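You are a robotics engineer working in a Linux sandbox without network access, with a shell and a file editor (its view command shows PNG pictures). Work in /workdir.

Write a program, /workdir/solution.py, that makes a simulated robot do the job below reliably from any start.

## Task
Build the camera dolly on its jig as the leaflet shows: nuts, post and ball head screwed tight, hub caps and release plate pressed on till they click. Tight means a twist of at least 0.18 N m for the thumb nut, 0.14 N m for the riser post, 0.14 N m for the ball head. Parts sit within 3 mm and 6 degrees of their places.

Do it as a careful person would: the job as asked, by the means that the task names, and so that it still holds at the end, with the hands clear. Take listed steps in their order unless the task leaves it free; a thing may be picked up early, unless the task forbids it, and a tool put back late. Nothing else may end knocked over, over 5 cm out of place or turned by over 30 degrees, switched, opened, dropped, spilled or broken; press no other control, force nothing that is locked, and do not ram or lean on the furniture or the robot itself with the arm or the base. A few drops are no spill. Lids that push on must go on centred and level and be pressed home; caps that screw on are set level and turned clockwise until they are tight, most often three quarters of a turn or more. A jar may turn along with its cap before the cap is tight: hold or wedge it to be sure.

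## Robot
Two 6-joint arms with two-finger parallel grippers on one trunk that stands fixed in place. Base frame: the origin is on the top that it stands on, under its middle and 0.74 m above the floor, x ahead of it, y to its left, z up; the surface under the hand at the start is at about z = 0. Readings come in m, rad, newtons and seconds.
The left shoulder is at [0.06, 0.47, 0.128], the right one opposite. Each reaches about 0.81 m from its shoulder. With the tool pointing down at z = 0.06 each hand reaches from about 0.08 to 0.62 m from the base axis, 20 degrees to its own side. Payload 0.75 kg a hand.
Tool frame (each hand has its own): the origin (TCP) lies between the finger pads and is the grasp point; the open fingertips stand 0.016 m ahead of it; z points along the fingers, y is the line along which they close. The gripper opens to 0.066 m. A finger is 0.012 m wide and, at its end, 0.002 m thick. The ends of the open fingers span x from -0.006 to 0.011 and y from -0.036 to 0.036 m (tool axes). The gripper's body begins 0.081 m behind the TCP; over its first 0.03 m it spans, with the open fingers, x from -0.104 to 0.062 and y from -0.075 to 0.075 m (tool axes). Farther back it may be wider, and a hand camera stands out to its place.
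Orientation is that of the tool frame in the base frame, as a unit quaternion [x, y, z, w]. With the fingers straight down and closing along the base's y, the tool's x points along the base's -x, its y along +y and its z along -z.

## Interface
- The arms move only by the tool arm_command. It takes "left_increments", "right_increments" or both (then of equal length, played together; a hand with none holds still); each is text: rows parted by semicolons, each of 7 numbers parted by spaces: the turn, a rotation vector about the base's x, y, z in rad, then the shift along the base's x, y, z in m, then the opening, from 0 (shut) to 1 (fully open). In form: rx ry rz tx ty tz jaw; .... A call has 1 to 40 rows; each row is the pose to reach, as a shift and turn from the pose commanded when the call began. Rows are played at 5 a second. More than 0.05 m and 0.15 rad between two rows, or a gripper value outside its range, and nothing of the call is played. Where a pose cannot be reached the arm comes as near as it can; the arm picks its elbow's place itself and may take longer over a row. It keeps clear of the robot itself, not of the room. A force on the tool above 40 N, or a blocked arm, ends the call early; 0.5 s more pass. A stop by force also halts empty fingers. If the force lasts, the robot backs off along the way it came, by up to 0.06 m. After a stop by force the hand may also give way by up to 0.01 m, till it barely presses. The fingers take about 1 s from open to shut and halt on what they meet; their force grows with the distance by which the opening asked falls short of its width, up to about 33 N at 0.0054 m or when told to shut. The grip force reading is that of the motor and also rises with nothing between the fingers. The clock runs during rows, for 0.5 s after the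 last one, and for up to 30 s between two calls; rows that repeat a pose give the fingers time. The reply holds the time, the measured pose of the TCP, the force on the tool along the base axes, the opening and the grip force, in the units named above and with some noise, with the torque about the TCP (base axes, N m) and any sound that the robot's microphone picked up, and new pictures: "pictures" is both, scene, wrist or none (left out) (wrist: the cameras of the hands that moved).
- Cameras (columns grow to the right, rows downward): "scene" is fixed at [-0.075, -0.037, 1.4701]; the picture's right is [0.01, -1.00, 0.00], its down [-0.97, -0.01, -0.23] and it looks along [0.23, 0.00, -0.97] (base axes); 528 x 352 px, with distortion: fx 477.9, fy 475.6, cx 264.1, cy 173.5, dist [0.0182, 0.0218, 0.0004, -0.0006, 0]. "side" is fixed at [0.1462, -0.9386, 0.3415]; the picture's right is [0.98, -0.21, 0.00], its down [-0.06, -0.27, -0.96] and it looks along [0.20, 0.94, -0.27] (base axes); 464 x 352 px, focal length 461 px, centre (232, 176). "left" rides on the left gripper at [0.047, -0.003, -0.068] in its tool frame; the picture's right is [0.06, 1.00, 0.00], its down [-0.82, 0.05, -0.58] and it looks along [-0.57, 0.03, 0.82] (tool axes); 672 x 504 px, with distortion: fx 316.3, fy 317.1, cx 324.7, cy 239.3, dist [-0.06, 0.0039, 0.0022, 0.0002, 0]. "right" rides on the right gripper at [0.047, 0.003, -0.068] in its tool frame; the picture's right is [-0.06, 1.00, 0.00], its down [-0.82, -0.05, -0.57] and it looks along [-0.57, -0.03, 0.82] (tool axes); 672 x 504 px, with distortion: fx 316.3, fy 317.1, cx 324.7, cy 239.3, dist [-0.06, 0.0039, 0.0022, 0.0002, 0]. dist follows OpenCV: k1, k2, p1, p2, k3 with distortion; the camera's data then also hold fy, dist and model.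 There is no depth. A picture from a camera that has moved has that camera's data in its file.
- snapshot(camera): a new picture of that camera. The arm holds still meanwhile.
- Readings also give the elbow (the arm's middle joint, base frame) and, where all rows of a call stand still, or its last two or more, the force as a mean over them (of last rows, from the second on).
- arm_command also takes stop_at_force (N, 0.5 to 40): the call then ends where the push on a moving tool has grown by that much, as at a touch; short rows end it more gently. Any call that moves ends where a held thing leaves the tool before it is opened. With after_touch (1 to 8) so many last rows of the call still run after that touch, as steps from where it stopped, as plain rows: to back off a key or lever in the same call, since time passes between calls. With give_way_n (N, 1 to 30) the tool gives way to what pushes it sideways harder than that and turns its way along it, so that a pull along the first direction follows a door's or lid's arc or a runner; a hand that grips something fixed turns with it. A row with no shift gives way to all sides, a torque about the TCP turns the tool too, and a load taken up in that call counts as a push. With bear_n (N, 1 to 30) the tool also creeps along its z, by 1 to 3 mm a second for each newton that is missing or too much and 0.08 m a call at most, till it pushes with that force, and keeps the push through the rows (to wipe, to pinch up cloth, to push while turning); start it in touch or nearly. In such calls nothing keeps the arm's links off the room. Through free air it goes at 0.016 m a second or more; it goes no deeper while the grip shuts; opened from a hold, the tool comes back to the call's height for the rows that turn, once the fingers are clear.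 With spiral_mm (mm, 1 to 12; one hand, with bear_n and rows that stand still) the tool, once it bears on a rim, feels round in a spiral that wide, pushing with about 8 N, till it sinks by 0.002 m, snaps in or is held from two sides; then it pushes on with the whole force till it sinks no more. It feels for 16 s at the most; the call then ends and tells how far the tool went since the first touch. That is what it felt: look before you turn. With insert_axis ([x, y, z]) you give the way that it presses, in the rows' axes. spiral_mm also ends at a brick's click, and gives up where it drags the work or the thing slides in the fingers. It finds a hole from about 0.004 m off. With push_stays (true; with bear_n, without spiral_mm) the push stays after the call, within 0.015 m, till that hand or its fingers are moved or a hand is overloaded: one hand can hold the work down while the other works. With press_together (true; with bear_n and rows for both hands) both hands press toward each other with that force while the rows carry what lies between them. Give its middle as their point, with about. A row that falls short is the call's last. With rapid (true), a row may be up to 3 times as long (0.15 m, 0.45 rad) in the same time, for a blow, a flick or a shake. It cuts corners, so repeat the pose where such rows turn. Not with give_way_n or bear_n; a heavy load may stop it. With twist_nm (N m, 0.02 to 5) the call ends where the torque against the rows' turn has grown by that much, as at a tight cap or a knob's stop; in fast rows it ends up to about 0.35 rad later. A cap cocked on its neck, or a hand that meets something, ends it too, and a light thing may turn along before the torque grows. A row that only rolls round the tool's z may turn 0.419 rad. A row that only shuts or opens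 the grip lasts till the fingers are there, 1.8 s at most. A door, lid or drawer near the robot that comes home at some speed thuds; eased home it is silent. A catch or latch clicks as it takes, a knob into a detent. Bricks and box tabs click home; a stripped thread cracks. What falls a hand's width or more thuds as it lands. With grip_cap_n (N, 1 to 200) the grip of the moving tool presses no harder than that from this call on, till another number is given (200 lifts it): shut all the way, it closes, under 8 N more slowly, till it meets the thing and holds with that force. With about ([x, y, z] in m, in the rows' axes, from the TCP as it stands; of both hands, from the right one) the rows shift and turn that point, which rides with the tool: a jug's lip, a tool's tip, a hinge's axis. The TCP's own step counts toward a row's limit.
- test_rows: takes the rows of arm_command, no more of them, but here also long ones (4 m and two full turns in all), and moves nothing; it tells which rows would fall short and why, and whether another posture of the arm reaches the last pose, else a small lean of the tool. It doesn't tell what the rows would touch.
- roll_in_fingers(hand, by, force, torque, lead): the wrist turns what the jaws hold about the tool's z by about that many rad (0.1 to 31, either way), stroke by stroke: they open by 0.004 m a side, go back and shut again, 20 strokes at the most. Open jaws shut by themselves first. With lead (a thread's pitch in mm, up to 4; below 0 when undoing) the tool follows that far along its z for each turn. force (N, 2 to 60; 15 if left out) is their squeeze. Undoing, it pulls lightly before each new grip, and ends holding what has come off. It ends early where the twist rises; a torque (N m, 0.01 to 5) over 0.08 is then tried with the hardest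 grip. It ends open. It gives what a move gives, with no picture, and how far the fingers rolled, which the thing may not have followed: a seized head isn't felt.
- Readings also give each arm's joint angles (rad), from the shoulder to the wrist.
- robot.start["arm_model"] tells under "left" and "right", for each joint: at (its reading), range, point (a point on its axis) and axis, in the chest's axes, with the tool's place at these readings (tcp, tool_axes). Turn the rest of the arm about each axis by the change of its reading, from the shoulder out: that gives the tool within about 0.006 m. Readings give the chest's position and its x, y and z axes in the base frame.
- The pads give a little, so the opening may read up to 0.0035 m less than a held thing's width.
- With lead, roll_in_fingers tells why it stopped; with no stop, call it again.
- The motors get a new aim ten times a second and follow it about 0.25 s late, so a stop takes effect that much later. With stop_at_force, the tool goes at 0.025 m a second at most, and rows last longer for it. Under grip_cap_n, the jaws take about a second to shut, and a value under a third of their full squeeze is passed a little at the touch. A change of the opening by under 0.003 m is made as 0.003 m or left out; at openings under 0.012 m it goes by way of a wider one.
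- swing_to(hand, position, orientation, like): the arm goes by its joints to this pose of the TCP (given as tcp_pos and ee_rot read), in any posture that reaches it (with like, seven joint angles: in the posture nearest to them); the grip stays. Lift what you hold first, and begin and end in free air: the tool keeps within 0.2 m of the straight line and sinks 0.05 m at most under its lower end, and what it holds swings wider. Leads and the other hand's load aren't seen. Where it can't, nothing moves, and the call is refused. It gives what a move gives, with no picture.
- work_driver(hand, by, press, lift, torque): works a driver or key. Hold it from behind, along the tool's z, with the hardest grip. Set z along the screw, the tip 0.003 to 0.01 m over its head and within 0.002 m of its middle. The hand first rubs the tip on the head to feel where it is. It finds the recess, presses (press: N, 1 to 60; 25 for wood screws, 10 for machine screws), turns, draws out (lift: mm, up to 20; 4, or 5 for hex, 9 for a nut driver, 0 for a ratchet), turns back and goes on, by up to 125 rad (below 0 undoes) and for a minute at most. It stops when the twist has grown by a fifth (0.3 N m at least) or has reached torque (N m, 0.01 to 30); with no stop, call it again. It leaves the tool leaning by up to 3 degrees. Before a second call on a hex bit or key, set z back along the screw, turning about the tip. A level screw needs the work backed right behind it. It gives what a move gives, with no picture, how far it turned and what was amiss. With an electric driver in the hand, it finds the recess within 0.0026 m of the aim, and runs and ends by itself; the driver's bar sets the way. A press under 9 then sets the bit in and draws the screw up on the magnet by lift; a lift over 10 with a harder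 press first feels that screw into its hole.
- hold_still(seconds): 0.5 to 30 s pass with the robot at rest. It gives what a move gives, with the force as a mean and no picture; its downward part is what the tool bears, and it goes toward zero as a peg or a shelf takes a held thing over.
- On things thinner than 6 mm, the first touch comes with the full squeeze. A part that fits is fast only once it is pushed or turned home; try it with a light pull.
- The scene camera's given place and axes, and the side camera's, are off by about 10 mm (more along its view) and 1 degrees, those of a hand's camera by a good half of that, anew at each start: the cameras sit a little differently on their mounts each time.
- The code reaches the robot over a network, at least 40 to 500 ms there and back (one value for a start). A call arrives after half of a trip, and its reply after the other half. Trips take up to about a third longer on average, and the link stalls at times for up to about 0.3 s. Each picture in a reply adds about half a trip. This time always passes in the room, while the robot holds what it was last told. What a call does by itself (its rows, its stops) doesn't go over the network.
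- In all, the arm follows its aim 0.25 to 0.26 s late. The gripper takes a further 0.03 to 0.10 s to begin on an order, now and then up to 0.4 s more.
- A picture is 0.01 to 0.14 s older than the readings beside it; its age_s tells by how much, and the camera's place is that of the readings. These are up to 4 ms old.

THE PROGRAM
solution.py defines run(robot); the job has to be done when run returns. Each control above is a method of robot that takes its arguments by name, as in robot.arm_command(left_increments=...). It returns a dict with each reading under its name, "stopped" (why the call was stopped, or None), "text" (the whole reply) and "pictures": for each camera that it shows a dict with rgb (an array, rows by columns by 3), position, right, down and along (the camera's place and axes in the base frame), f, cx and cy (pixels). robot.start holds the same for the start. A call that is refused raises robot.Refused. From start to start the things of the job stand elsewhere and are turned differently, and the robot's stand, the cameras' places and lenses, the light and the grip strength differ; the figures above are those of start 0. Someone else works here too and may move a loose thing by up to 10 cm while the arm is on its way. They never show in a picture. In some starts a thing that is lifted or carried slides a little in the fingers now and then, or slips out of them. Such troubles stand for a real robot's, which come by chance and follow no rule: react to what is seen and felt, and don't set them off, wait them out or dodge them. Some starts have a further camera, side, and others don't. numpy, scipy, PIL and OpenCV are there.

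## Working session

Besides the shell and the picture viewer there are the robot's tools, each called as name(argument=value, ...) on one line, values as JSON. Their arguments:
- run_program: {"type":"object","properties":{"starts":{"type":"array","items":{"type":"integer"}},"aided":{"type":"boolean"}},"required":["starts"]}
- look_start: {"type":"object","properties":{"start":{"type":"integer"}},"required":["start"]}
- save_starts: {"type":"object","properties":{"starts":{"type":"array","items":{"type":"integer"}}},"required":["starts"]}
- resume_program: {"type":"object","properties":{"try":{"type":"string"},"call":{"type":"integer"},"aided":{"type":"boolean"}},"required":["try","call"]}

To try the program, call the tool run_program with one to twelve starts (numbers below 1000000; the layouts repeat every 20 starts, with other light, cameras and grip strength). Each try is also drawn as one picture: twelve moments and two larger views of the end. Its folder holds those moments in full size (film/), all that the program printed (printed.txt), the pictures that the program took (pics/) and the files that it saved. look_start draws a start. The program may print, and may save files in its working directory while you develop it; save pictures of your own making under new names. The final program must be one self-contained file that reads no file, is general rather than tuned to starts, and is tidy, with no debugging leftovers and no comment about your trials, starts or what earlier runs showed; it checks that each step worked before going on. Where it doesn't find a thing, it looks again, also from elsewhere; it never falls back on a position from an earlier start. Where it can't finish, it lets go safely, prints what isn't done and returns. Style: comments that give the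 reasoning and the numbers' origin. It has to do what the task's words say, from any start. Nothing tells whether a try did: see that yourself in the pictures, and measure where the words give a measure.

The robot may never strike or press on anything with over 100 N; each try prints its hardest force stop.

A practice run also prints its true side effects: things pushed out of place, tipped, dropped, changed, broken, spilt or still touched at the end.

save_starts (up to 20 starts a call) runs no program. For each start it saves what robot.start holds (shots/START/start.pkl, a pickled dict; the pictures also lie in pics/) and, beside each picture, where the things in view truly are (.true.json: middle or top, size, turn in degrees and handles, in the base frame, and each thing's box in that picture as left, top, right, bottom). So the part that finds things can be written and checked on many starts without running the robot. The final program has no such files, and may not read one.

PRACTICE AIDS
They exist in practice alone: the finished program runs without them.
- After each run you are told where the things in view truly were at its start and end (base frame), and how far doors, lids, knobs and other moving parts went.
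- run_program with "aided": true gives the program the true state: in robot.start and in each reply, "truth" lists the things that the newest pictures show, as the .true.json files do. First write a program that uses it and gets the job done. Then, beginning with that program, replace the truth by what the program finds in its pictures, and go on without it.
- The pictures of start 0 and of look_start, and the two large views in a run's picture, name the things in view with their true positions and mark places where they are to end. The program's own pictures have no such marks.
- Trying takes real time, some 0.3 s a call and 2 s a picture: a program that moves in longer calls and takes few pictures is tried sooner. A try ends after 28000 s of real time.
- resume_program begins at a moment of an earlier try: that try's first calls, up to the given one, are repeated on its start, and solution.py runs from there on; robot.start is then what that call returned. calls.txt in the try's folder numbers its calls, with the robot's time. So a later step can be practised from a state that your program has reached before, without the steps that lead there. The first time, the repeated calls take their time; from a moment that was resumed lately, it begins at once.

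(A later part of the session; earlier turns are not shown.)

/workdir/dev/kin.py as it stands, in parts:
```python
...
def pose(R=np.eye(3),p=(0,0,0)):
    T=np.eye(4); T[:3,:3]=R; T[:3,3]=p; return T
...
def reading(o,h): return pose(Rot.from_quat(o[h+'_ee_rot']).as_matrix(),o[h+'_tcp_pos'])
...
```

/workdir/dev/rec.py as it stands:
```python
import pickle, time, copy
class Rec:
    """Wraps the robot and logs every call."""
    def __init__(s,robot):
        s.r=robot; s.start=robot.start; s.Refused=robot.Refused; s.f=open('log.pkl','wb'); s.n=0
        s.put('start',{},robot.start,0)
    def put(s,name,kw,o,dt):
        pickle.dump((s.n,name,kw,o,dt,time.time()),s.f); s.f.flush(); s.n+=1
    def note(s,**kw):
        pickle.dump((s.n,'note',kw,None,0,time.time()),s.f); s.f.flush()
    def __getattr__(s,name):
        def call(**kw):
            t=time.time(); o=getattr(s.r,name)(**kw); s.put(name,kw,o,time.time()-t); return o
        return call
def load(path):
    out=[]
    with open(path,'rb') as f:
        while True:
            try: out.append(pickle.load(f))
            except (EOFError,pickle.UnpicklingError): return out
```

run_program(starts=[0,2,5])

```text
start 0: the program ran to its end; ended at 103 s after 79 calls; force stops 0; side effects: none; picture: runs/004_start0/film.png
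truly, at the start (base frame, m): dolly axle middle [0.35, 0.089, 0.019], turned 161.0 degrees; skate wheel middle [0.32, 0.175, 0.037], turned 0.0 degrees; skate wheel middle [0.32, -0.125, 0.037], turned 0.0 degrees; dolly axle middle [0.433, -0.2, 0.019], turned -132.0 degrees; skate wheel middle [0.32, 0.245, 0.037], turned 0.0 degrees; skate wheel middle [0.32, -0.195, 0.037], turned 0.0 degrees; thumb nut middle [0.188, 0.256, 0.018], turned 120.0 degrees; hub cap middle [0.235, 0.175, 0.019], turned 19.0 degrees; hub cap middle [0.235, -0.125, 0.019], turned 19.0 degrees; thumb nut middle [0.291, -0.383, 0.012], turned 86.0 degrees; hub cap middle [0.235, 0.245, 0.019], turned 19.0 degrees; hub cap middle [0.235, -0.195, 0.019], turned 19.0 degrees; riser post middle [0.439, 0.389, 0.024], turned 122.0 degrees; ball head middle [0.494, -0.363, 0.023], turned -126.0 degrees; release plate middle [0.148, -0.149, 0.007], turned 2.0 degrees; dolly deck middle [0.315, 0.025, 0.051], turned -90.0 degrees
truly, at the end (base frame, m): dolly axle middle [0.35, 0.089, 0.019], turned 161.0 degrees; skate wheel middle [0.32, 0.175, 0.037], turned 0.0 degrees; skate wheel middle [0.32, -0.125, 0.037], turned 0.0 degrees; dolly axle middle [0.433, -0.2, 0.019], turned -132.0 degrees; skate wheel middle [0.32, 0.245, 0.037], turned 0.0 degrees; skate wheel middle [0.32, -0.195, 0.037], turned 0.0 degrees; thumb nut middle [0.188, 0.256, 0.018], turned 120.0 degrees; hub cap middle [0.235, 0.175, 0.019], turned 19.0 degrees; hub cap middle [0.235, -0.125, 0.019], turned 19.0 degrees; thumb nut middle [0.291, -0.383, 0.012], turned 86.0 degrees; hub cap middle [0.235, 0.245, 0.019], turned 19.0 degrees; hub cap middle [0.235, -0.195, 0.019], turned 19.0 degrees; riser post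 middle [0.439, 0.389, 0.024], turned 122.0 degrees; ball head middle [0.494, -0.363, 0.023], turned -126.0 degrees; release plate middle [0.148, -0.149, 0.007], turned 2.0 degrees; white plug middle [0.319, -0.455, 0.006], turned -179.0 degrees
t: 1.6
left_tcp_pos: [0.2705, 0.3277, 0.1956]
left_ee_rot: [0.002, 1.0, 0.006, -0.009]
left_contact_force: [3.9, -2.3, 2.3]
left_moment: [0.05, 0.19, 0.03]
left_gripper_width: 0.066
left_finger_force: 0.0
left_joint angles: [0.595, -0.325, 0.0, 2.016, 0.0, 1.473, 0.59]
left_elbow: [0.0281, 0.4921, 0.431]
right_tcp_pos: [0.2816, -0.0707, 0.2717]
right_ee_rot: [-0.001, 1.0, -0.006, -0.003]
right_contact_force: [-2.9, -5.3, -3.2]
right_moment: [0.13, -0.08, -0.04]
right_gripper_width: 0.066
right_finger_force: 0.0
right_joint angles: [1.065, 0.407, 0.0, 0.853, 0.0, 1.894, 1.063]
right_elbow: [0.144, -0.3178, 0.38]
chest position: [-0.0001, -0.0001, 0.128]
chest axes: [[1.0, 0.0, 0.0], [0.0, 1.0, 0.0], [0.0, 0.0, 1.0]]
t: 3.2
left_tcp_pos: [0.2702, 0.3282, 0.195]
left_ee_rot: [0.001, 1.0, 0.006, -0.01]
left_contact_force: [4.0, -3.2, 2.7]
left_moment: [0.08, 0.15, 0.04]
left_gripper_width: 0.066
left_finger_force: 0.0
left_joint angles: [0.593, -0.325, 0.0, 2.019, 0.0, 1.471, 0.59]
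left_elbow: [0.027, 0.4919, 0.4311]
right_tcp_pos: [0.2998, -0.149, 0.1263]
right_ee_rot: [0.0, 1.0, -0.014, -0.01]
right_contact_force: [5.0, 6.7, 0.5]
right_moment: [-0.07, 0.05, -0.02]
right_gripper_width: 0.066
right_finger_force: 0.0
right_joint angles: [0.93, 0.206, 0.0, 1.648, 0.0, 1.323, 0.929]
right_elbow: [0.1319, -0.374, 0.4099]
chest position: [-0.0001, -0.0001, 0.128]
chest axes: [[1.0, 0.0, 0.0], [0.0, 1.0, 0.0], [0.0, 0.0, 1.0]]

start 2: the program ran to its end; ended at 101 s after 79 calls; force stops 0; side effects: none; picture: runs/004_start2/film.png
truly, at the start (base frame, m): dolly axle middle [0.47, 0.094, 0.019], turned 27.0 degrees; skate wheel middle [0.37, 0.125, 0.037], turned 0.0 degrees; skate wheel middle [0.37, -0.175, 0.037], turned 0.0 degrees; dolly axle middle [0.465, -0.215, 0.019], turned -90.0 degrees; skate wheel middle [0.37, 0.195, 0.037], turned 0.0 degrees; skate wheel middle [0.37, -0.245, 0.037], turned 0.0 degrees; thumb nut middle [0.393, 0.39, 0.014], turned 5.0 degrees; hub cap middle [0.285, 0.125, 0.019], turned 19.0 degrees; hub cap middle [0.285, -0.175, 0.019], turned 19.0 degrees; thumb nut middle [0.388, -0.438, 0.014], turned 4.0 degrees; hub cap middle [0.285, 0.195, 0.019], turned 19.0 degrees; hub cap middle [0.285, -0.245, 0.019], turned 19.0 degrees; riser post middle [0.463, 0.34, 0.024], turned 59.0 degrees; ball head middle [0.524, -0.245, 0.025], turned -84.0 degrees; release plate middle [0.25, -0.107, 0.018], turned -137.0 degrees; dolly deck middle [0.365, -0.025, 0.051], turned -90.0 degrees
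truly, at the end (base frame, m): dolly axle middle [0.47, 0.094, 0.019], turned 27.0 degrees; skate wheel middle [0.37, 0.125, 0.037], turned 0.0 degrees; skate wheel middle [0.37, -0.175, 0.037], turned 0.0 degrees; dolly axle middle [0.465, -0.215, 0.019], turned -90.0 degrees; skate wheel middle [0.37, 0.195, 0.037], turned 0.0 degrees; skate wheel middle [0.37, -0.245, 0.037], turned 0.0 degrees; thumb nut middle [0.393, 0.39, 0.014], turned 5.0 degrees; hub cap middle [0.285, 0.125, 0.019], turned 19.0 degrees; hub cap middle [0.285, -0.175, 0.019], turned 19.0 degrees; thumb nut middle [0.388, -0.438, 0.014], turned 4.0 degrees; hub cap middle [0.285, 0.195, 0.019], turned 19.0 degrees; hub cap middle [0.285, -0.245, 0.019], turned 19.0 degrees; riser post middle [0.463, 0.34, 0.024], turned 59.0 degrees; ball head middle [0.524, -0.245, 0.025], turned -84.0 degrees; release plate middle [0.25, -0.107, 0.018], turned -137.0 degrees; blue plug middle [0.281, 0.445, 0.007], turned -2.0 degrees
t: 1.6
left_tcp_pos: [0.2709, 0.3276, 0.1944]
left_ee_rot: [0.0, 1.0, 0.007, -0.01]
left_contact_force: [3.9, -3.9, 2.8]
left_moment: [0.03, 0.1, -0.01]
left_gripper_width: 0.066
left_finger_force: 0.1
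left_joint angles: [0.593, -0.321, 0.0, 2.016, 0.0, 1.473, 0.592]
left_elbow: [0.0278, 0.491, 0.4319]
right_tcp_pos: [0.32, -0.151, 0.2445]
right_ee_rot: [-0.001, 1.0, -0.004, -0.005]
right_contact_force: [-1.1, -1.3, -0.7]
right_moment: [0.11, -0.14, -0.01]
right_gripper_width: 0.066
right_finger_force: 0.1
right_joint angles: [0.887, 0.194, 0.0, 1.265, 0.003, 1.696, 0.883]
right_elbow: [0.133, -0.3799, 0.411]
chest position: [-0.0001, -0.0, 0.128]
chest axes: [[1.0, 0.0, 0.0], [0.0, 1.0, 0.0], [0.0, 0.0, 1.0]]
t: 2.9
left_tcp_pos: [0.2703, 0.3282, 0.1943]
left_ee_rot: [0.0, 1.0, 0.007, -0.011]
left_contact_force: [4.5, -3.2, 0.7]
left_moment: [0.03, 0.12, 0.01]
left_gripper_width: 0.066
left_finger_force: 0.1
left_joint angles: [0.593, -0.323, 0.0, 2.019, 0.0, 1.473, 0.592]
left_elbow: [0.0279, 0.4918, 0.4311]
right_tcp_pos: [0.3017, -0.1503, 0.1293]
right_ee_rot: [-0.001, 1.0, -0.011, -0.009]
right_contact_force: [3.7, 4.5, 0.4]
right_moment: [-0.08, 0.02, 0.02]
right_gripper_width: 0.066
right_finger_force: 0.0
right_joint angles: [0.922, 0.199, 0.0, 1.648, 0.003, 1.323, 0.918]
right_elbow: [0.1309, -0.376, 0.4101]
chest position: [-0.0001, -0.0, 0.128]
chest axes: [[1.0, 0.0, 0.0], [0.0, 1.0, 0.0], [0.0, 0.0, 1.0]]

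start 5: the program ran to its end; ended at 100 s after 79 calls; force stops 0; side effects: none; picture: runs/004_start5/film.png
truly, at the start (base frame, m): dolly axle middle [0.441, 0.087, 0.019], turned 86.0 degrees; skate wheel middle [0.32, 0.075, 0.037], turned 0.0 degrees; skate wheel middle [0.32, -0.225, 0.037], turned 0.0 degrees; dolly axle middle [0.391, -0.336, 0.019], turned 109.0 degrees; skate wheel middle [0.32, 0.145, 0.037], turned 0.0 degrees; skate wheel middle [0.32, -0.295, 0.037], turned 0.0 degrees; thumb nut middle [0.154, 0.073, 0.007], turned -153.0 degrees; hub cap middle [0.235, 0.075, 0.019], turned 19.0 degrees; hub cap middle [0.235, -0.225, 0.019], turned 19.0 degrees; thumb nut middle [0.472, -0.472, 0.009], turned 123.0 degrees; hub cap middle [0.235, 0.145, 0.019], turned 19.0 degrees; hub cap middle [0.235, -0.295, 0.019], turned 19.0 degrees; riser post middle [0.325, 0.213, 0.024], turned -39.0 degrees; ball head middle [0.483, -0.332, 0.02], turned 17.0 degrees; release plate middle [0.181, -0.151, 0.018], turned 93.0 degrees; dolly deck middle [0.315, -0.075, 0.051], turned -90.0 degrees
truly, at the end (base frame, m): dolly axle middle [0.441, 0.087, 0.019], turned 86.0 degrees; skate wheel middle [0.32, 0.075, 0.037], turned 0.0 degrees; skate wheel middle [0.32, -0.225, 0.037], turned 0.0 degrees; dolly axle middle [0.391, -0.336, 0.019], turned 109.0 degrees; skate wheel middle [0.32, 0.145, 0.037], turned 0.0 degrees; skate wheel middle [0.32, -0.295, 0.037], turned 0.0 degrees; thumb nut middle [0.154, 0.073, 0.007], turned -153.0 degrees; hub cap middle [0.235, 0.075, 0.019], turned 19.0 degrees; hub cap middle [0.235, -0.225, 0.019], turned 19.0 degrees; thumb nut middle [0.472, -0.472, 0.009], turned 123.0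 degrees; hub cap middle [0.235, 0.145, 0.019], turned 19.0 degrees; hub cap middle [0.235, -0.295, 0.019], turned 19.0 degrees; riser post middle [0.325, 0.213, 0.024], turned -39.0 degrees; ball head middle [0.483, -0.332, 0.02], turned 17.0 degrees; release plate middle [0.181, -0.151, 0.018], turned 93.0 degrees; red plug middle [0.269, 0.395, 0.007], turned -2.0 degrees
t: 2.1
left_tcp_pos: [0.2708, 0.3282, 0.1949]
left_ee_rot: [-0.002, 1.0, 0.006, -0.009]
left_contact_force: [3.5, -4.1, 2.7]
left_moment: [0.03, 0.13, 0.0]
left_gripper_width: 0.0659
left_finger_force: 0.1
left_joint angles: [0.592, -0.325, 0.0, 2.018, 0.0, 1.471, 0.595]
left_elbow: [0.0271, 0.4918, 0.431]
right_tcp_pos: [0.3322, -0.2545, 0.2461]
right_ee_rot: [-0.001, 1.0, -0.004, -0.003]
right_contact_force: [-0.6, -1.7, -0.9]
right_moment: [0.04, -0.03, -0.01]
right_gripper_width: 0.0659
right_finger_force: 0.1
right_joint angles: [0.67, -0.033, 0.0, 1.55, -0.002, 1.635, 0.668]
right_elbow: [0.0991, -0.4389, 0.4299]
chest position: [0.0001, -0.0, 0.128]
chest axes: [[1.0, 0.0, 0.0], [0.0, 1.0, 0.0], [0.0, 0.0, 1.0]]
t: 3.2
left_tcp_pos: [0.2704, 0.3287, 0.1944]
left_ee_rot: [-0.002, 1.0, 0.007, -0.009]
left_contact_force: [4.3, -3.5, 2.6]
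left_moment: [0.05, 0.16, 0.01]
left_gripper_width: 0.0659
left_finger_force: 0.2
left_joint angles: [0.592, -0.326, 0.0, 2.021, 0.0, 1.47, 0.593]
left_elbow: [0.0271, 0.4918, 0.431]
right_tcp_pos: [0.3014, -0.1519, 0.141]
right_ee_rot: [0.0, 1.0, -0.003, -0.001]
right_contact_force: [1.4, 1.3, 3.0]
right_moment: [-0.06, 0.05, 0.01]
right_gripper_width: 0.0659
right_finger_force: 0.1
right_joint angles: [0.923, 0.171, 0.0, 1.646, -0.002, 1.332, 0.923]
right_elbow: [0.126, -0.3827, 0.414]
chest position: [0.0001, -0.0, 0.128]
chest axes: [[1.0, 0.0, 0.0], [0.0, 1.0, 0.0], [0.0, 0.0, 1.0]]
```

```bash
ls /workdir/runs
```

```text
002_start2
003_start0
004_start0
004_start2
004_start5
```

```bash
cd /workdir/dev && python3 - <<'E'
from rec import load; from kin import *
np.set_printoptions(precision=1,suppress=True,linewidth=200)
t00=None
for s in (0,2,5):
    L=load(f'../runs/004_start{s}/log.pkl')
    t00=t00 or L[0][5]
    C=[l for l in L if l[1] not in('note',)]
    print(s,L[0][5]-t00,L[-1][5]-t00,'nopic',np.mean([l[4] for l in C[1:] if not l[3].get('pictures')]),'pic',np.mean([l[4] for l in C[1:] if l[3].get('pictures')]))
L=load(f'../runs/004_start0/log.pkl')
o=None
for l in L[:150]:
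    if l[1]!='note':
        o=l[3]
        if l[1]=='hold_still': print('hold',(ik('right',reading(o,'right'))-qc)*1e3)
        continue
    h=l[2]['h']; qc=ik(h,l[2]['cmd']); qr=ik(h,reading(o,h))
    if h=='right':
        if l[0]<4: q0=qc
        if l[0]<60: print('%.1f'%o['t'],(qc-q0)*1e3,(qr-qc)*1e3,(q6(o,h)-qc)*1e3, (jac(h,qr).T@np.r_[o[h+'_contact_force'],o[h+'_moment']]).round(1))
E
```

```text
0 0.0 211.46170115470886 nopic 1.7218992445203993 pic 3.9378611410365387
2 0.5981314182281494 200.19907236099243 nopic 1.829032203886244 pic 3.447199498905855
5 -0.9227159023284912 200.31268429756165 nopic 1.81549883418613 pic 3.513245842036079
3.2 [0. 0. 0. 0. 0. 0.] [ 2.3 35.9 -2.4 -0.7  0.9  2.5] [ 2.7 38.1 -4.4  0.   1.6  1.7] [-0.  -0.1 -2.4  0.  -1.6  0. ]
4.0 [-0.  0.  0.  0.  0.  0.] [ 2.  35.4 -1.7 -0.8  0.6  0.2] [ 2.7 38.1 -4.4 -0.   1.6 -0.3] [-0.3 -0.4 -2.1 -0.2 -1.3  0. ]
4.8 [ 4.  4. -4.  4.  4.  4.] [-2.2 32.8  0.5 -4.4 -0.1 -4.1] [-1.3 34.1 -0.4 -4.  -2.4 -4.3] [-0.3 -0.3 -2.  -0.2 -1.2 -0. ]
5.6 [ 8.  8. -8.  8.  8.  8.] [-2.7 27.4  6.5 -2.1 -2.7 -8.2] [-1.3 28.1  4.6 -1.  -1.4 -8.3] [-0.2  0.2 -0.2 -0.2 -0.3 -0.1]
6.3 [ 12.  12. -12.  12.  12.  12.] [-4.7 23.5  9.4  0.3 -3.8 -3.9] [-5.3 24.1  7.6  2.  -3.4 -5.3] [-0.   0.6  0.7 -0.1 -0.  -0.1]
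7.1 [ 16.  16. -16.  16.  16.  16.] [-5.  19.8 12.3 -1.9 -5.9 -4.7] [-4.3 20.1 11.6 -2.  -5.4 -4.3] [ 0.1  0.6  0.7 -0.1  0.2 -0. ]
7.9 [ 20.  20. -20.  20.  20.  20.] [-2.9 14.8 13.3 -5.2 -3.2 -4.6] [-3.3 16.1  9.6 -4.  -1.4 -3.3] [ 0.   1.1  1.9 -0.1  0.7  0. ]
8.7 [ 30.  30. -30.  30.  30.  30.] [-2.2  3.4 12.6 -3.3 -3.1 -6.7] [-2.3  6.1  7.6 -4.  -0.4 -8.3] [-0.3  0.9  2.5 -0.2  1.2 -0. ]
9.4 [ 40.  40. -40.  40.  40.  40.] [-2.8  3.5 11.  -4.5  1.1 -1.1] [-2.3  5.1 10.6 -3.  -0.4 -2.3] [ 0.1  0.4  2.2 -0.1  1.2 -0. ]
10.2 [ 36.  36. -36.  36.  36.  36.] [-0.2  7.6  6.9  2.3  4.6  0.9] [-0.3  9.1  4.6  2.   3.6  1.7] [ 0.2  0.4  1.8 -0.   1.1  0. ]
10.9 [ 32.  32. -32.  32.  32.  32.] [ 3.2 11.   3.7  1.9  0.5  7.1] [ 2.7 13.1  0.6  3.   0.6  5.7] [ 0.1 -0.4 -0.4  0.1  0.   0. ]
11.7 [ 28.  28. -28.  28.  28.  28.] [ 2.  15.4  0.2  5.7  3.8  5.9] [ 0.7 17.1 -3.4  7.   4.6  2.7] [ 0.3 -0.5 -0.1  0.2  0.3  0. ]
12.5 [ 24.  24. -24.  24.  24.  24.] [ 2.  18.3  1.2  2.7 -0.6 -0.6] [ 1.7 21.1 -3.4  4.   3.6 -3.3] [-0.  -0.9 -1.4  0.  -0.5  0. ]
13.2 [ 20.  20. -20.  20.  20.  20.] [ 3.2 23.6 -5.3  2.4  6.8 -0.3] [ 3.7 25.1 -7.4  3.   5.6 -1.3] [ 0.2 -0.8 -1.9  0.2 -0.8  0. ]
14.0 [ 16.  16. -16.  16.  16.  16.] [ 1.1 27.4 -7.5  6.2  9.4 -2.3] [ 0.7 29.1 -9.4  7.   8.6 -2.3] [-0.2 -0.2 -1.6 -0.  -0.9  0. ]
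14.8 [ 12.  12. -12.  12.  12.  12.] [ 4.  31.1 -5.8  1.   6.5  0.7] [ 2.7 33.1 -8.4  2.   8.6  1.7] [ 0.  -0.3 -2.   0.1 -1.2  0. ]
15.6 [ 8.  8. -8.  8.  8.  8.] [ 2.3 35.7 -4.8  2.   5.4  3.7] [ 1.7 37.1 -5.4  2.   5.6  1.7] [ 0.4 -0.1 -2.3  0.2 -1.4 -0. ]
16.3 [-0. -0.  0.  0. -0. -0.] [ 4.3 40.9 -8.3  0.3  7.4  8.2] [  4.7  43.1 -11.4   2.    8.6   4.7] [ 0.2 -0.  -1.9  0.1 -1.2 -0. ]
17.1 [-20. -20.  20. -20. -20. -20.] [ 5.4 35.5  0.6  0.2  2.   6.8] [ 3.7 37.1 -2.4  3.   2.6  3.7] [-0.1 -0.1 -2.3  0.  -1.4  0. ]
17.9 [-16. -16.  16. -16. -16. -16.] [ 0.3 31.5  3.6 -2.2  0.3  1.3] [-0.3 33.1  1.6 -1.   0.6 -0.3] [ 0.1  0.7  0.2 -0.  -0.4 -0. ]
18.6 [-12. -12.  12. -12. -12. -12.] [-0.9 27.1  9.2 -6.1 -4.9 -0. ] [-0.3 29.1  5.6 -5.  -2.4 -2.3] [-0.4  0.6 -0.4 -0.2 -0.6 -0. ]
19.4 [-8. -8.  8. -8. -8. -8.] [-3.  22.1  8.9 -2.3 -0.4 -6.3] [-3.3 25.1  6.6 -2.   0.6 -6.3] [-0.2  0.9  1.6 -0.1  0.5  0. ]
20.2 [-4. -4.  4. -4. -4. -4.] [-2.1 18.4 11.9 -1.5 -2.7 -2.6] [-1.3 21.1  8.6 -1.  -1.4 -3.3] [-0.   1.   1.8 -0.1  0.6 -0. ]
20.9 [-0. -0.  0.  0. -0. -0.] [-1.7 15.1 12.8 -5.4 -4.3  1.8] [-2.3 17.1 10.6 -3.  -3.4 -0.3] [-0.1  0.6  1.5 -0.1  0.6 -0. ]
21.7 [ 4.  4. -4.  4.  4.  4.] [-0.7 11.3 11.3 -7.6 -1.8  0.3] [-1.3 13.1  9.6 -7.  -2.4 -1.3] [-0.3  0.6  1.4 -0.2  0.6 -0. ]
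22.5 [ 8.  8. -8.  8.  8.  8.] [-2.9  7.9 11.1 -2.5 -0.6 -2.3] [-3.3  9.1 10.6 -3.  -1.4 -3.3] [-0.2  0.8  2.5 -0.2  1.2  0. ]
hold [-3.   7.3 10.5 -2.9 -2.2 -2.3]
hold [-2.5  8.5  7.8 -2.9 -0.7 -1.8]
hold [-1.6  9.3  5.6 -2.9  0.7 -0.8]
hold [-1.5  9.9  4.4 -2.9  1.3 -0.8]
33.5 [50. -0.  0.  0. -0. -0.] [-6.3 16.5 -0.6  5.8  0.4  2.2] [-5.3 19.1 -3.4  5.   1.6  2.7] [ 0.1 -0.9 -1.5  0.1 -0.5  0. ]
34.3 [-0. -0.  0.  0. -0.  0.] [ 4.9 17.1 -1.1  2.6  0.9  4.3] [ 4.7 19.1 -3.4  3.   1.6  1.7] [ 0.  -0.5 -1.4  0.1 -0.8 -0. ]
35.1 [-50.  -0.   0.   0.   0.   0.] [ 4.3 16.4  3.3 -3.4  0.6  1.2] [ 3.7 19.1  0.6 -0.   1.6 -2.3] [ 0.1 -0.7 -1.9  0.1 -0.9  0. ]
35.9 [-0.  0.  0.  0.  0.  0.] [-6.7 17.3  4.2 -1.3  0.1 -0.3] [-7.3 19.1  2.6 -0.   1.6 -2.3] [-0.3 -0.2 -1.4 -0.2 -0.9  0. ]
36.7 [-0. 50.  0.  0. -0.  0.] [-1.7 -5.2  7.9 -1.3 -1.   0.6] [-2.3 -2.9  5.6 -0.  -0.4 -0.3] [-0.2 -1.1 -1.4 -0.2 -0.3 -0. ]
37.5 [-0. -0. -0.  0.  0.  0.] [-1.5 37.8  7.8  2.1 -1.6  2. ] [-0.3 38.1  7.6  3.  -2.4  1.7] [-0.2  0.5 -1.  -0.2 -1.  -0. ]
38.3 [  0. -50.  -0.   0.   0.   0.] [-1.2 34.8  7.1  1.6 -0.7  2.4] [-2.3 36.1  7.6  3.  -2.4  1.7] [ 0.2 -0.1 -1.2  0.1 -1.   0. ]
39.2 [-0. -0. -0.  0.  0.  0.] [-1.3 -2.   7.6 -0.8 -1.2  1. ] [-0.3 -1.9  7.6 -0.  -2.4  1.7] [-0.1 -0.6  0.1 -0.   0.3 -0. ]
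40.0 [ 0. -0. 50. -0.  0.  0.] [-2.2  0.3  1.4 -0.  -1.7  1.8] [-2.3  1.1 -0.4  2.  -2.4 -0.3] [ 0.2 -0.8 -0.9  0.1 -0.1  0. ]
40.8 [-0. -0. -0.  0.  0.  0.] [-2.5  2.5 21.5  0.4 -1.3 -0.6] [-2.3  3.1 21.6  2.  -2.4 -0.3] [ 0.5  0.8  2.5  0.3  1.5 -0. ]
41.6 [ -0.  -0. -50.   0.   0.   0.] [-2.4  2.4 16.2  2.5 -1.8 -1. ] [-2.3  5.1 11.6  3.  -0.4 -2.3] [ 0.   1.1  2.5 -0.   1.2 -0. ]
42.4 [-0. -0. -0.  0.  0.  0.] [-3.6  4.1 -2.9  3.3  1.2 -2.4] [-2.3  5.1 -4.4  3.   1.6 -2.3] [ 0.2 -1.2 -1.3  0.1 -0.3  0. ]
43.2 [-0. -0. -0. 50.  0.  0.] [-1.3  5.8 -0.1 -4.6  2.3 -0.6] [-2.3  7.1 -1.4 -3.   1.6 -2.3] [-0.  -0.3  0.  -0.1  0.2 -0. ]
44.0 [-0. -0. -0.  0.  0.  0.] [-2.2  4.8  2.7  5.4 -1.1  0.4] [-2.3  7.1 -1.4  7.   1.6 -2.3] [ 0.  -0.9 -1.3  0.1 -0.4 -0. ]
44.8 [ -0.  -0.  -0. -50.   0.   0.] [-1.7  6.5  1.8  4.2  1.   3.8] [-2.3  7.1  0.6  6.   1.6  1.7] [-0.2 -0.7 -0.4 -0.1  0.   0. ]
45.7 [-0. -0. -0.  0.  0.  0.] [-1.8  5.9  2.6 -4.5  0.7  1.3] [-2.3  8.1  0.6 -5.   1.6 -0.3] [ 0.2 -0.6 -0.6 -0.  -0.1 -0. ]
46.5 [-0. -0. -0.  0. 50.  0.] [-1.9  6.3  2.1 -0.5 -1.2  0.2] [-2.3  8.1  0.6 -0.  -1.4 -0.3] [-0.3 -0.1  0.4 -0.2  0.2 -0. ]
47.3 [-0. -0. -0.  0.  0.  0.] [ 0.3  6.4  2.4 -1.2 12.8  2.6] [-0.3  8.1  0.6 -0.  13.6  1.7] [-0.2 -0.   0.9 -0.1  0.8 -0.1]
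48.3 [ -0.  -0.  -0.   0. -50.   0.] [ 0.9  5.8  3.  -3.4  8.8  3.8] [-0.3  8.1  0.6 -2.   9.6  1.7] [-0.2 -0.2  0.2 -0.1  0.3  0. ]
49.1 [-0. -0. -0.  0.  0.  0.] [ 0.4  6.8  2.6 -1.6 -0.7  2.9] [-0.3  8.1  0.6 -0.   1.6  1.7] [-0.5  0.2  0.5 -0.2  0.1 -0. ]
49.9 [-0. -0. -0.  0.  0. 50.] [ 0.   7.9  1.1 -1.   2.5 -3.8] [-0.3  8.1  0.6 -2.   1.6 -3.3] [-0.2 -0.3  0.1 -0.1  0.2 -0. ]
50.7 [-0. -0. -0.  0.  0.  0.] [ 0.3  7.8  1.6 -1.2  2.1 10.6] [ 1.7  8.1  0.6 -2.   1.6  9.7] [-0.1 -0.6 -0.6  0.  -0.   0. ]
51.5 [ -0.  -0.  -0.   0.   0. -50.] [ 0.5  7.4  2.5 -1.5  1.6  6.9] [ 1.7  8.1  0.6 -2.   1.6  7.7] [ 0.  -0.3 -0.6  0.1 -0.2  0. ]
52.2 [-0. -0. -0.  0.  0.  0.] [ 0.6  7.4  3.2 -1.3  0.9 -3.1] [ 1.7  8.1  2.6 -2.   1.6 -2.3] [ 0.  -0.3 -0.2  0.   0.   0. ]
54.0 [-0. -0. -0.  0.  0.  0.] [ 0.6  7.5  3.4 -1.3  0.6 -3.1] [ 1.7  8.1  2.6 -2.   1.6 -2.3] [-0.2 -0.3 -0.2 -0.1  0.1 -0. ]
55.7 [-0. -0. -0.  0.  0.  0.] [ 0.7  7.   3.8 -1.3  0.8 -3. ] [ 1.7  8.1  2.6 -2.   1.6 -2.3] [ 0.1 -0.1  0.5  0.1  0.4  0. ]
57.3 [-0. -0. -0.  0.  0.  0.] [ 1.3  8.1  2.7 -2.5  2.4 -2.1] [ 1.7 10.1  2.6 -2.   1.6 -2.3] [-0.4  0.   0.3 -0.1  0.2  0. ]
```

```bash
cd /workdir/dev && cat > cam.py <<'E'
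import numpy as np, cv2
from kin import *
class View:
    def __init__(s,p):
        s.rgb=p['rgb']; s.K=np.array([[p['f'],0,p['cx']],[0,p.get('fy',p['f']),p['cy']],[0,0,1.]]); s.dist=np.array(p.get('dist',[0]*5),float)
        R=np.array([p['right'],p['down'],p['along']]).T; u,_,vt=np.linalg.svd(R)
        s.T0=pose(u@vt,p['position']); s.T=s.T0.copy()
    def pix(s,Pc):
        x=Pc[...,0]/Pc[...,2]; y=Pc[...,1]/Pc[...,2]; r2=x*x+y*y; k1,k2,p1,p2,k3=s.dist
        g=1+r2*(k1+r2*(k2+r2*k3))
        return np.stack([s.K[0,0]*(x*g+2*p1*x*y+p2*(r2+2*x*x))+s.K[0,2], s.K[1,1]*(y*g+p1*(r2+2*y*y)+2*p2*x*y)+s.K[1,2]],-1)
    def project(s,P,T=None):
        T=s.T if T is None else T
        return s.pix((np.asarray(P,float)-T[:3,3])@T[:3,:3])
    def rays(s,uv):
        xy=cv2.undistortPointsIter(np.asarray(uv,np.float64).reshape(-1,1,2),s.K,s.dist,None,None,(3,20,1e-8)).reshape(-1,2)
        return np.c_[xy,np.ones(len(xy))]
    def on_plane(s,uv,z,T=None):
        T=s.T if T is None else T
        d=s.rays(uv)@T[:3,:3].T
        return T[:3,3]+d*((z-T[2,3])/d[:,2])[:,None]
    def rectify(s,x0,x1,y0,y1,z,res=0.0005):
        X,Y=np.meshgrid(np.arange(x1,x0,-res),np.arange(y1,y0,-res),indexing='ij')
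        P=np.stack([X,Y,X*0+z],-1); Pc=(P-s.T[:3,3])@s.T[:3,:3]
        uv=s.pix(Pc).astype(np.float32); uv[(Pc[...,2]<0.01)|(np.hypot(Pc[...,0],Pc[...,1])>1.7*Pc[...,2])]=-10
        return cv2.remap(s.rgb,uv[...,0],uv[...,1],cv2.INTER_LINEAR)
def save(name,im): cv2.imwrite('/workdir/v/'+name+'.png',np.ascontiguousarray(im[...,::-1]) if im.ndim==3 else im)
def sheet(ims,cols):
    ims=list(ims)
    H=max(i.shape[0] for i in ims); W=max(i.shape[1] for i in ims)
    ims=[np.pad(i,((0,H-i.shape[0]),(0,W-i.shape[1]),(0,0))) for i in ims]
    while len(ims)%cols: ims.append(ims[0]*0)
    return np.vstack([np.hstack(ims[i:i+cols]) for i in range(0,len(ims),cols)])
E
python3 - <<'E'
from rec import load; from cam import *
L=load('../runs/004_start0/log.pkl')
V=[View(p) for l in L if l[3] and l[1]!='start' for p in l[3].get('pictures',{}).values()]
print(len(V))
save('a',sheet([V[i].rgb for i in (12,13,14,15,20,27)],3))
save('b',V[15].rectify(0.15,0.5,-0.4,0.05,0.011,0.0004))
E
```

```text
34
```

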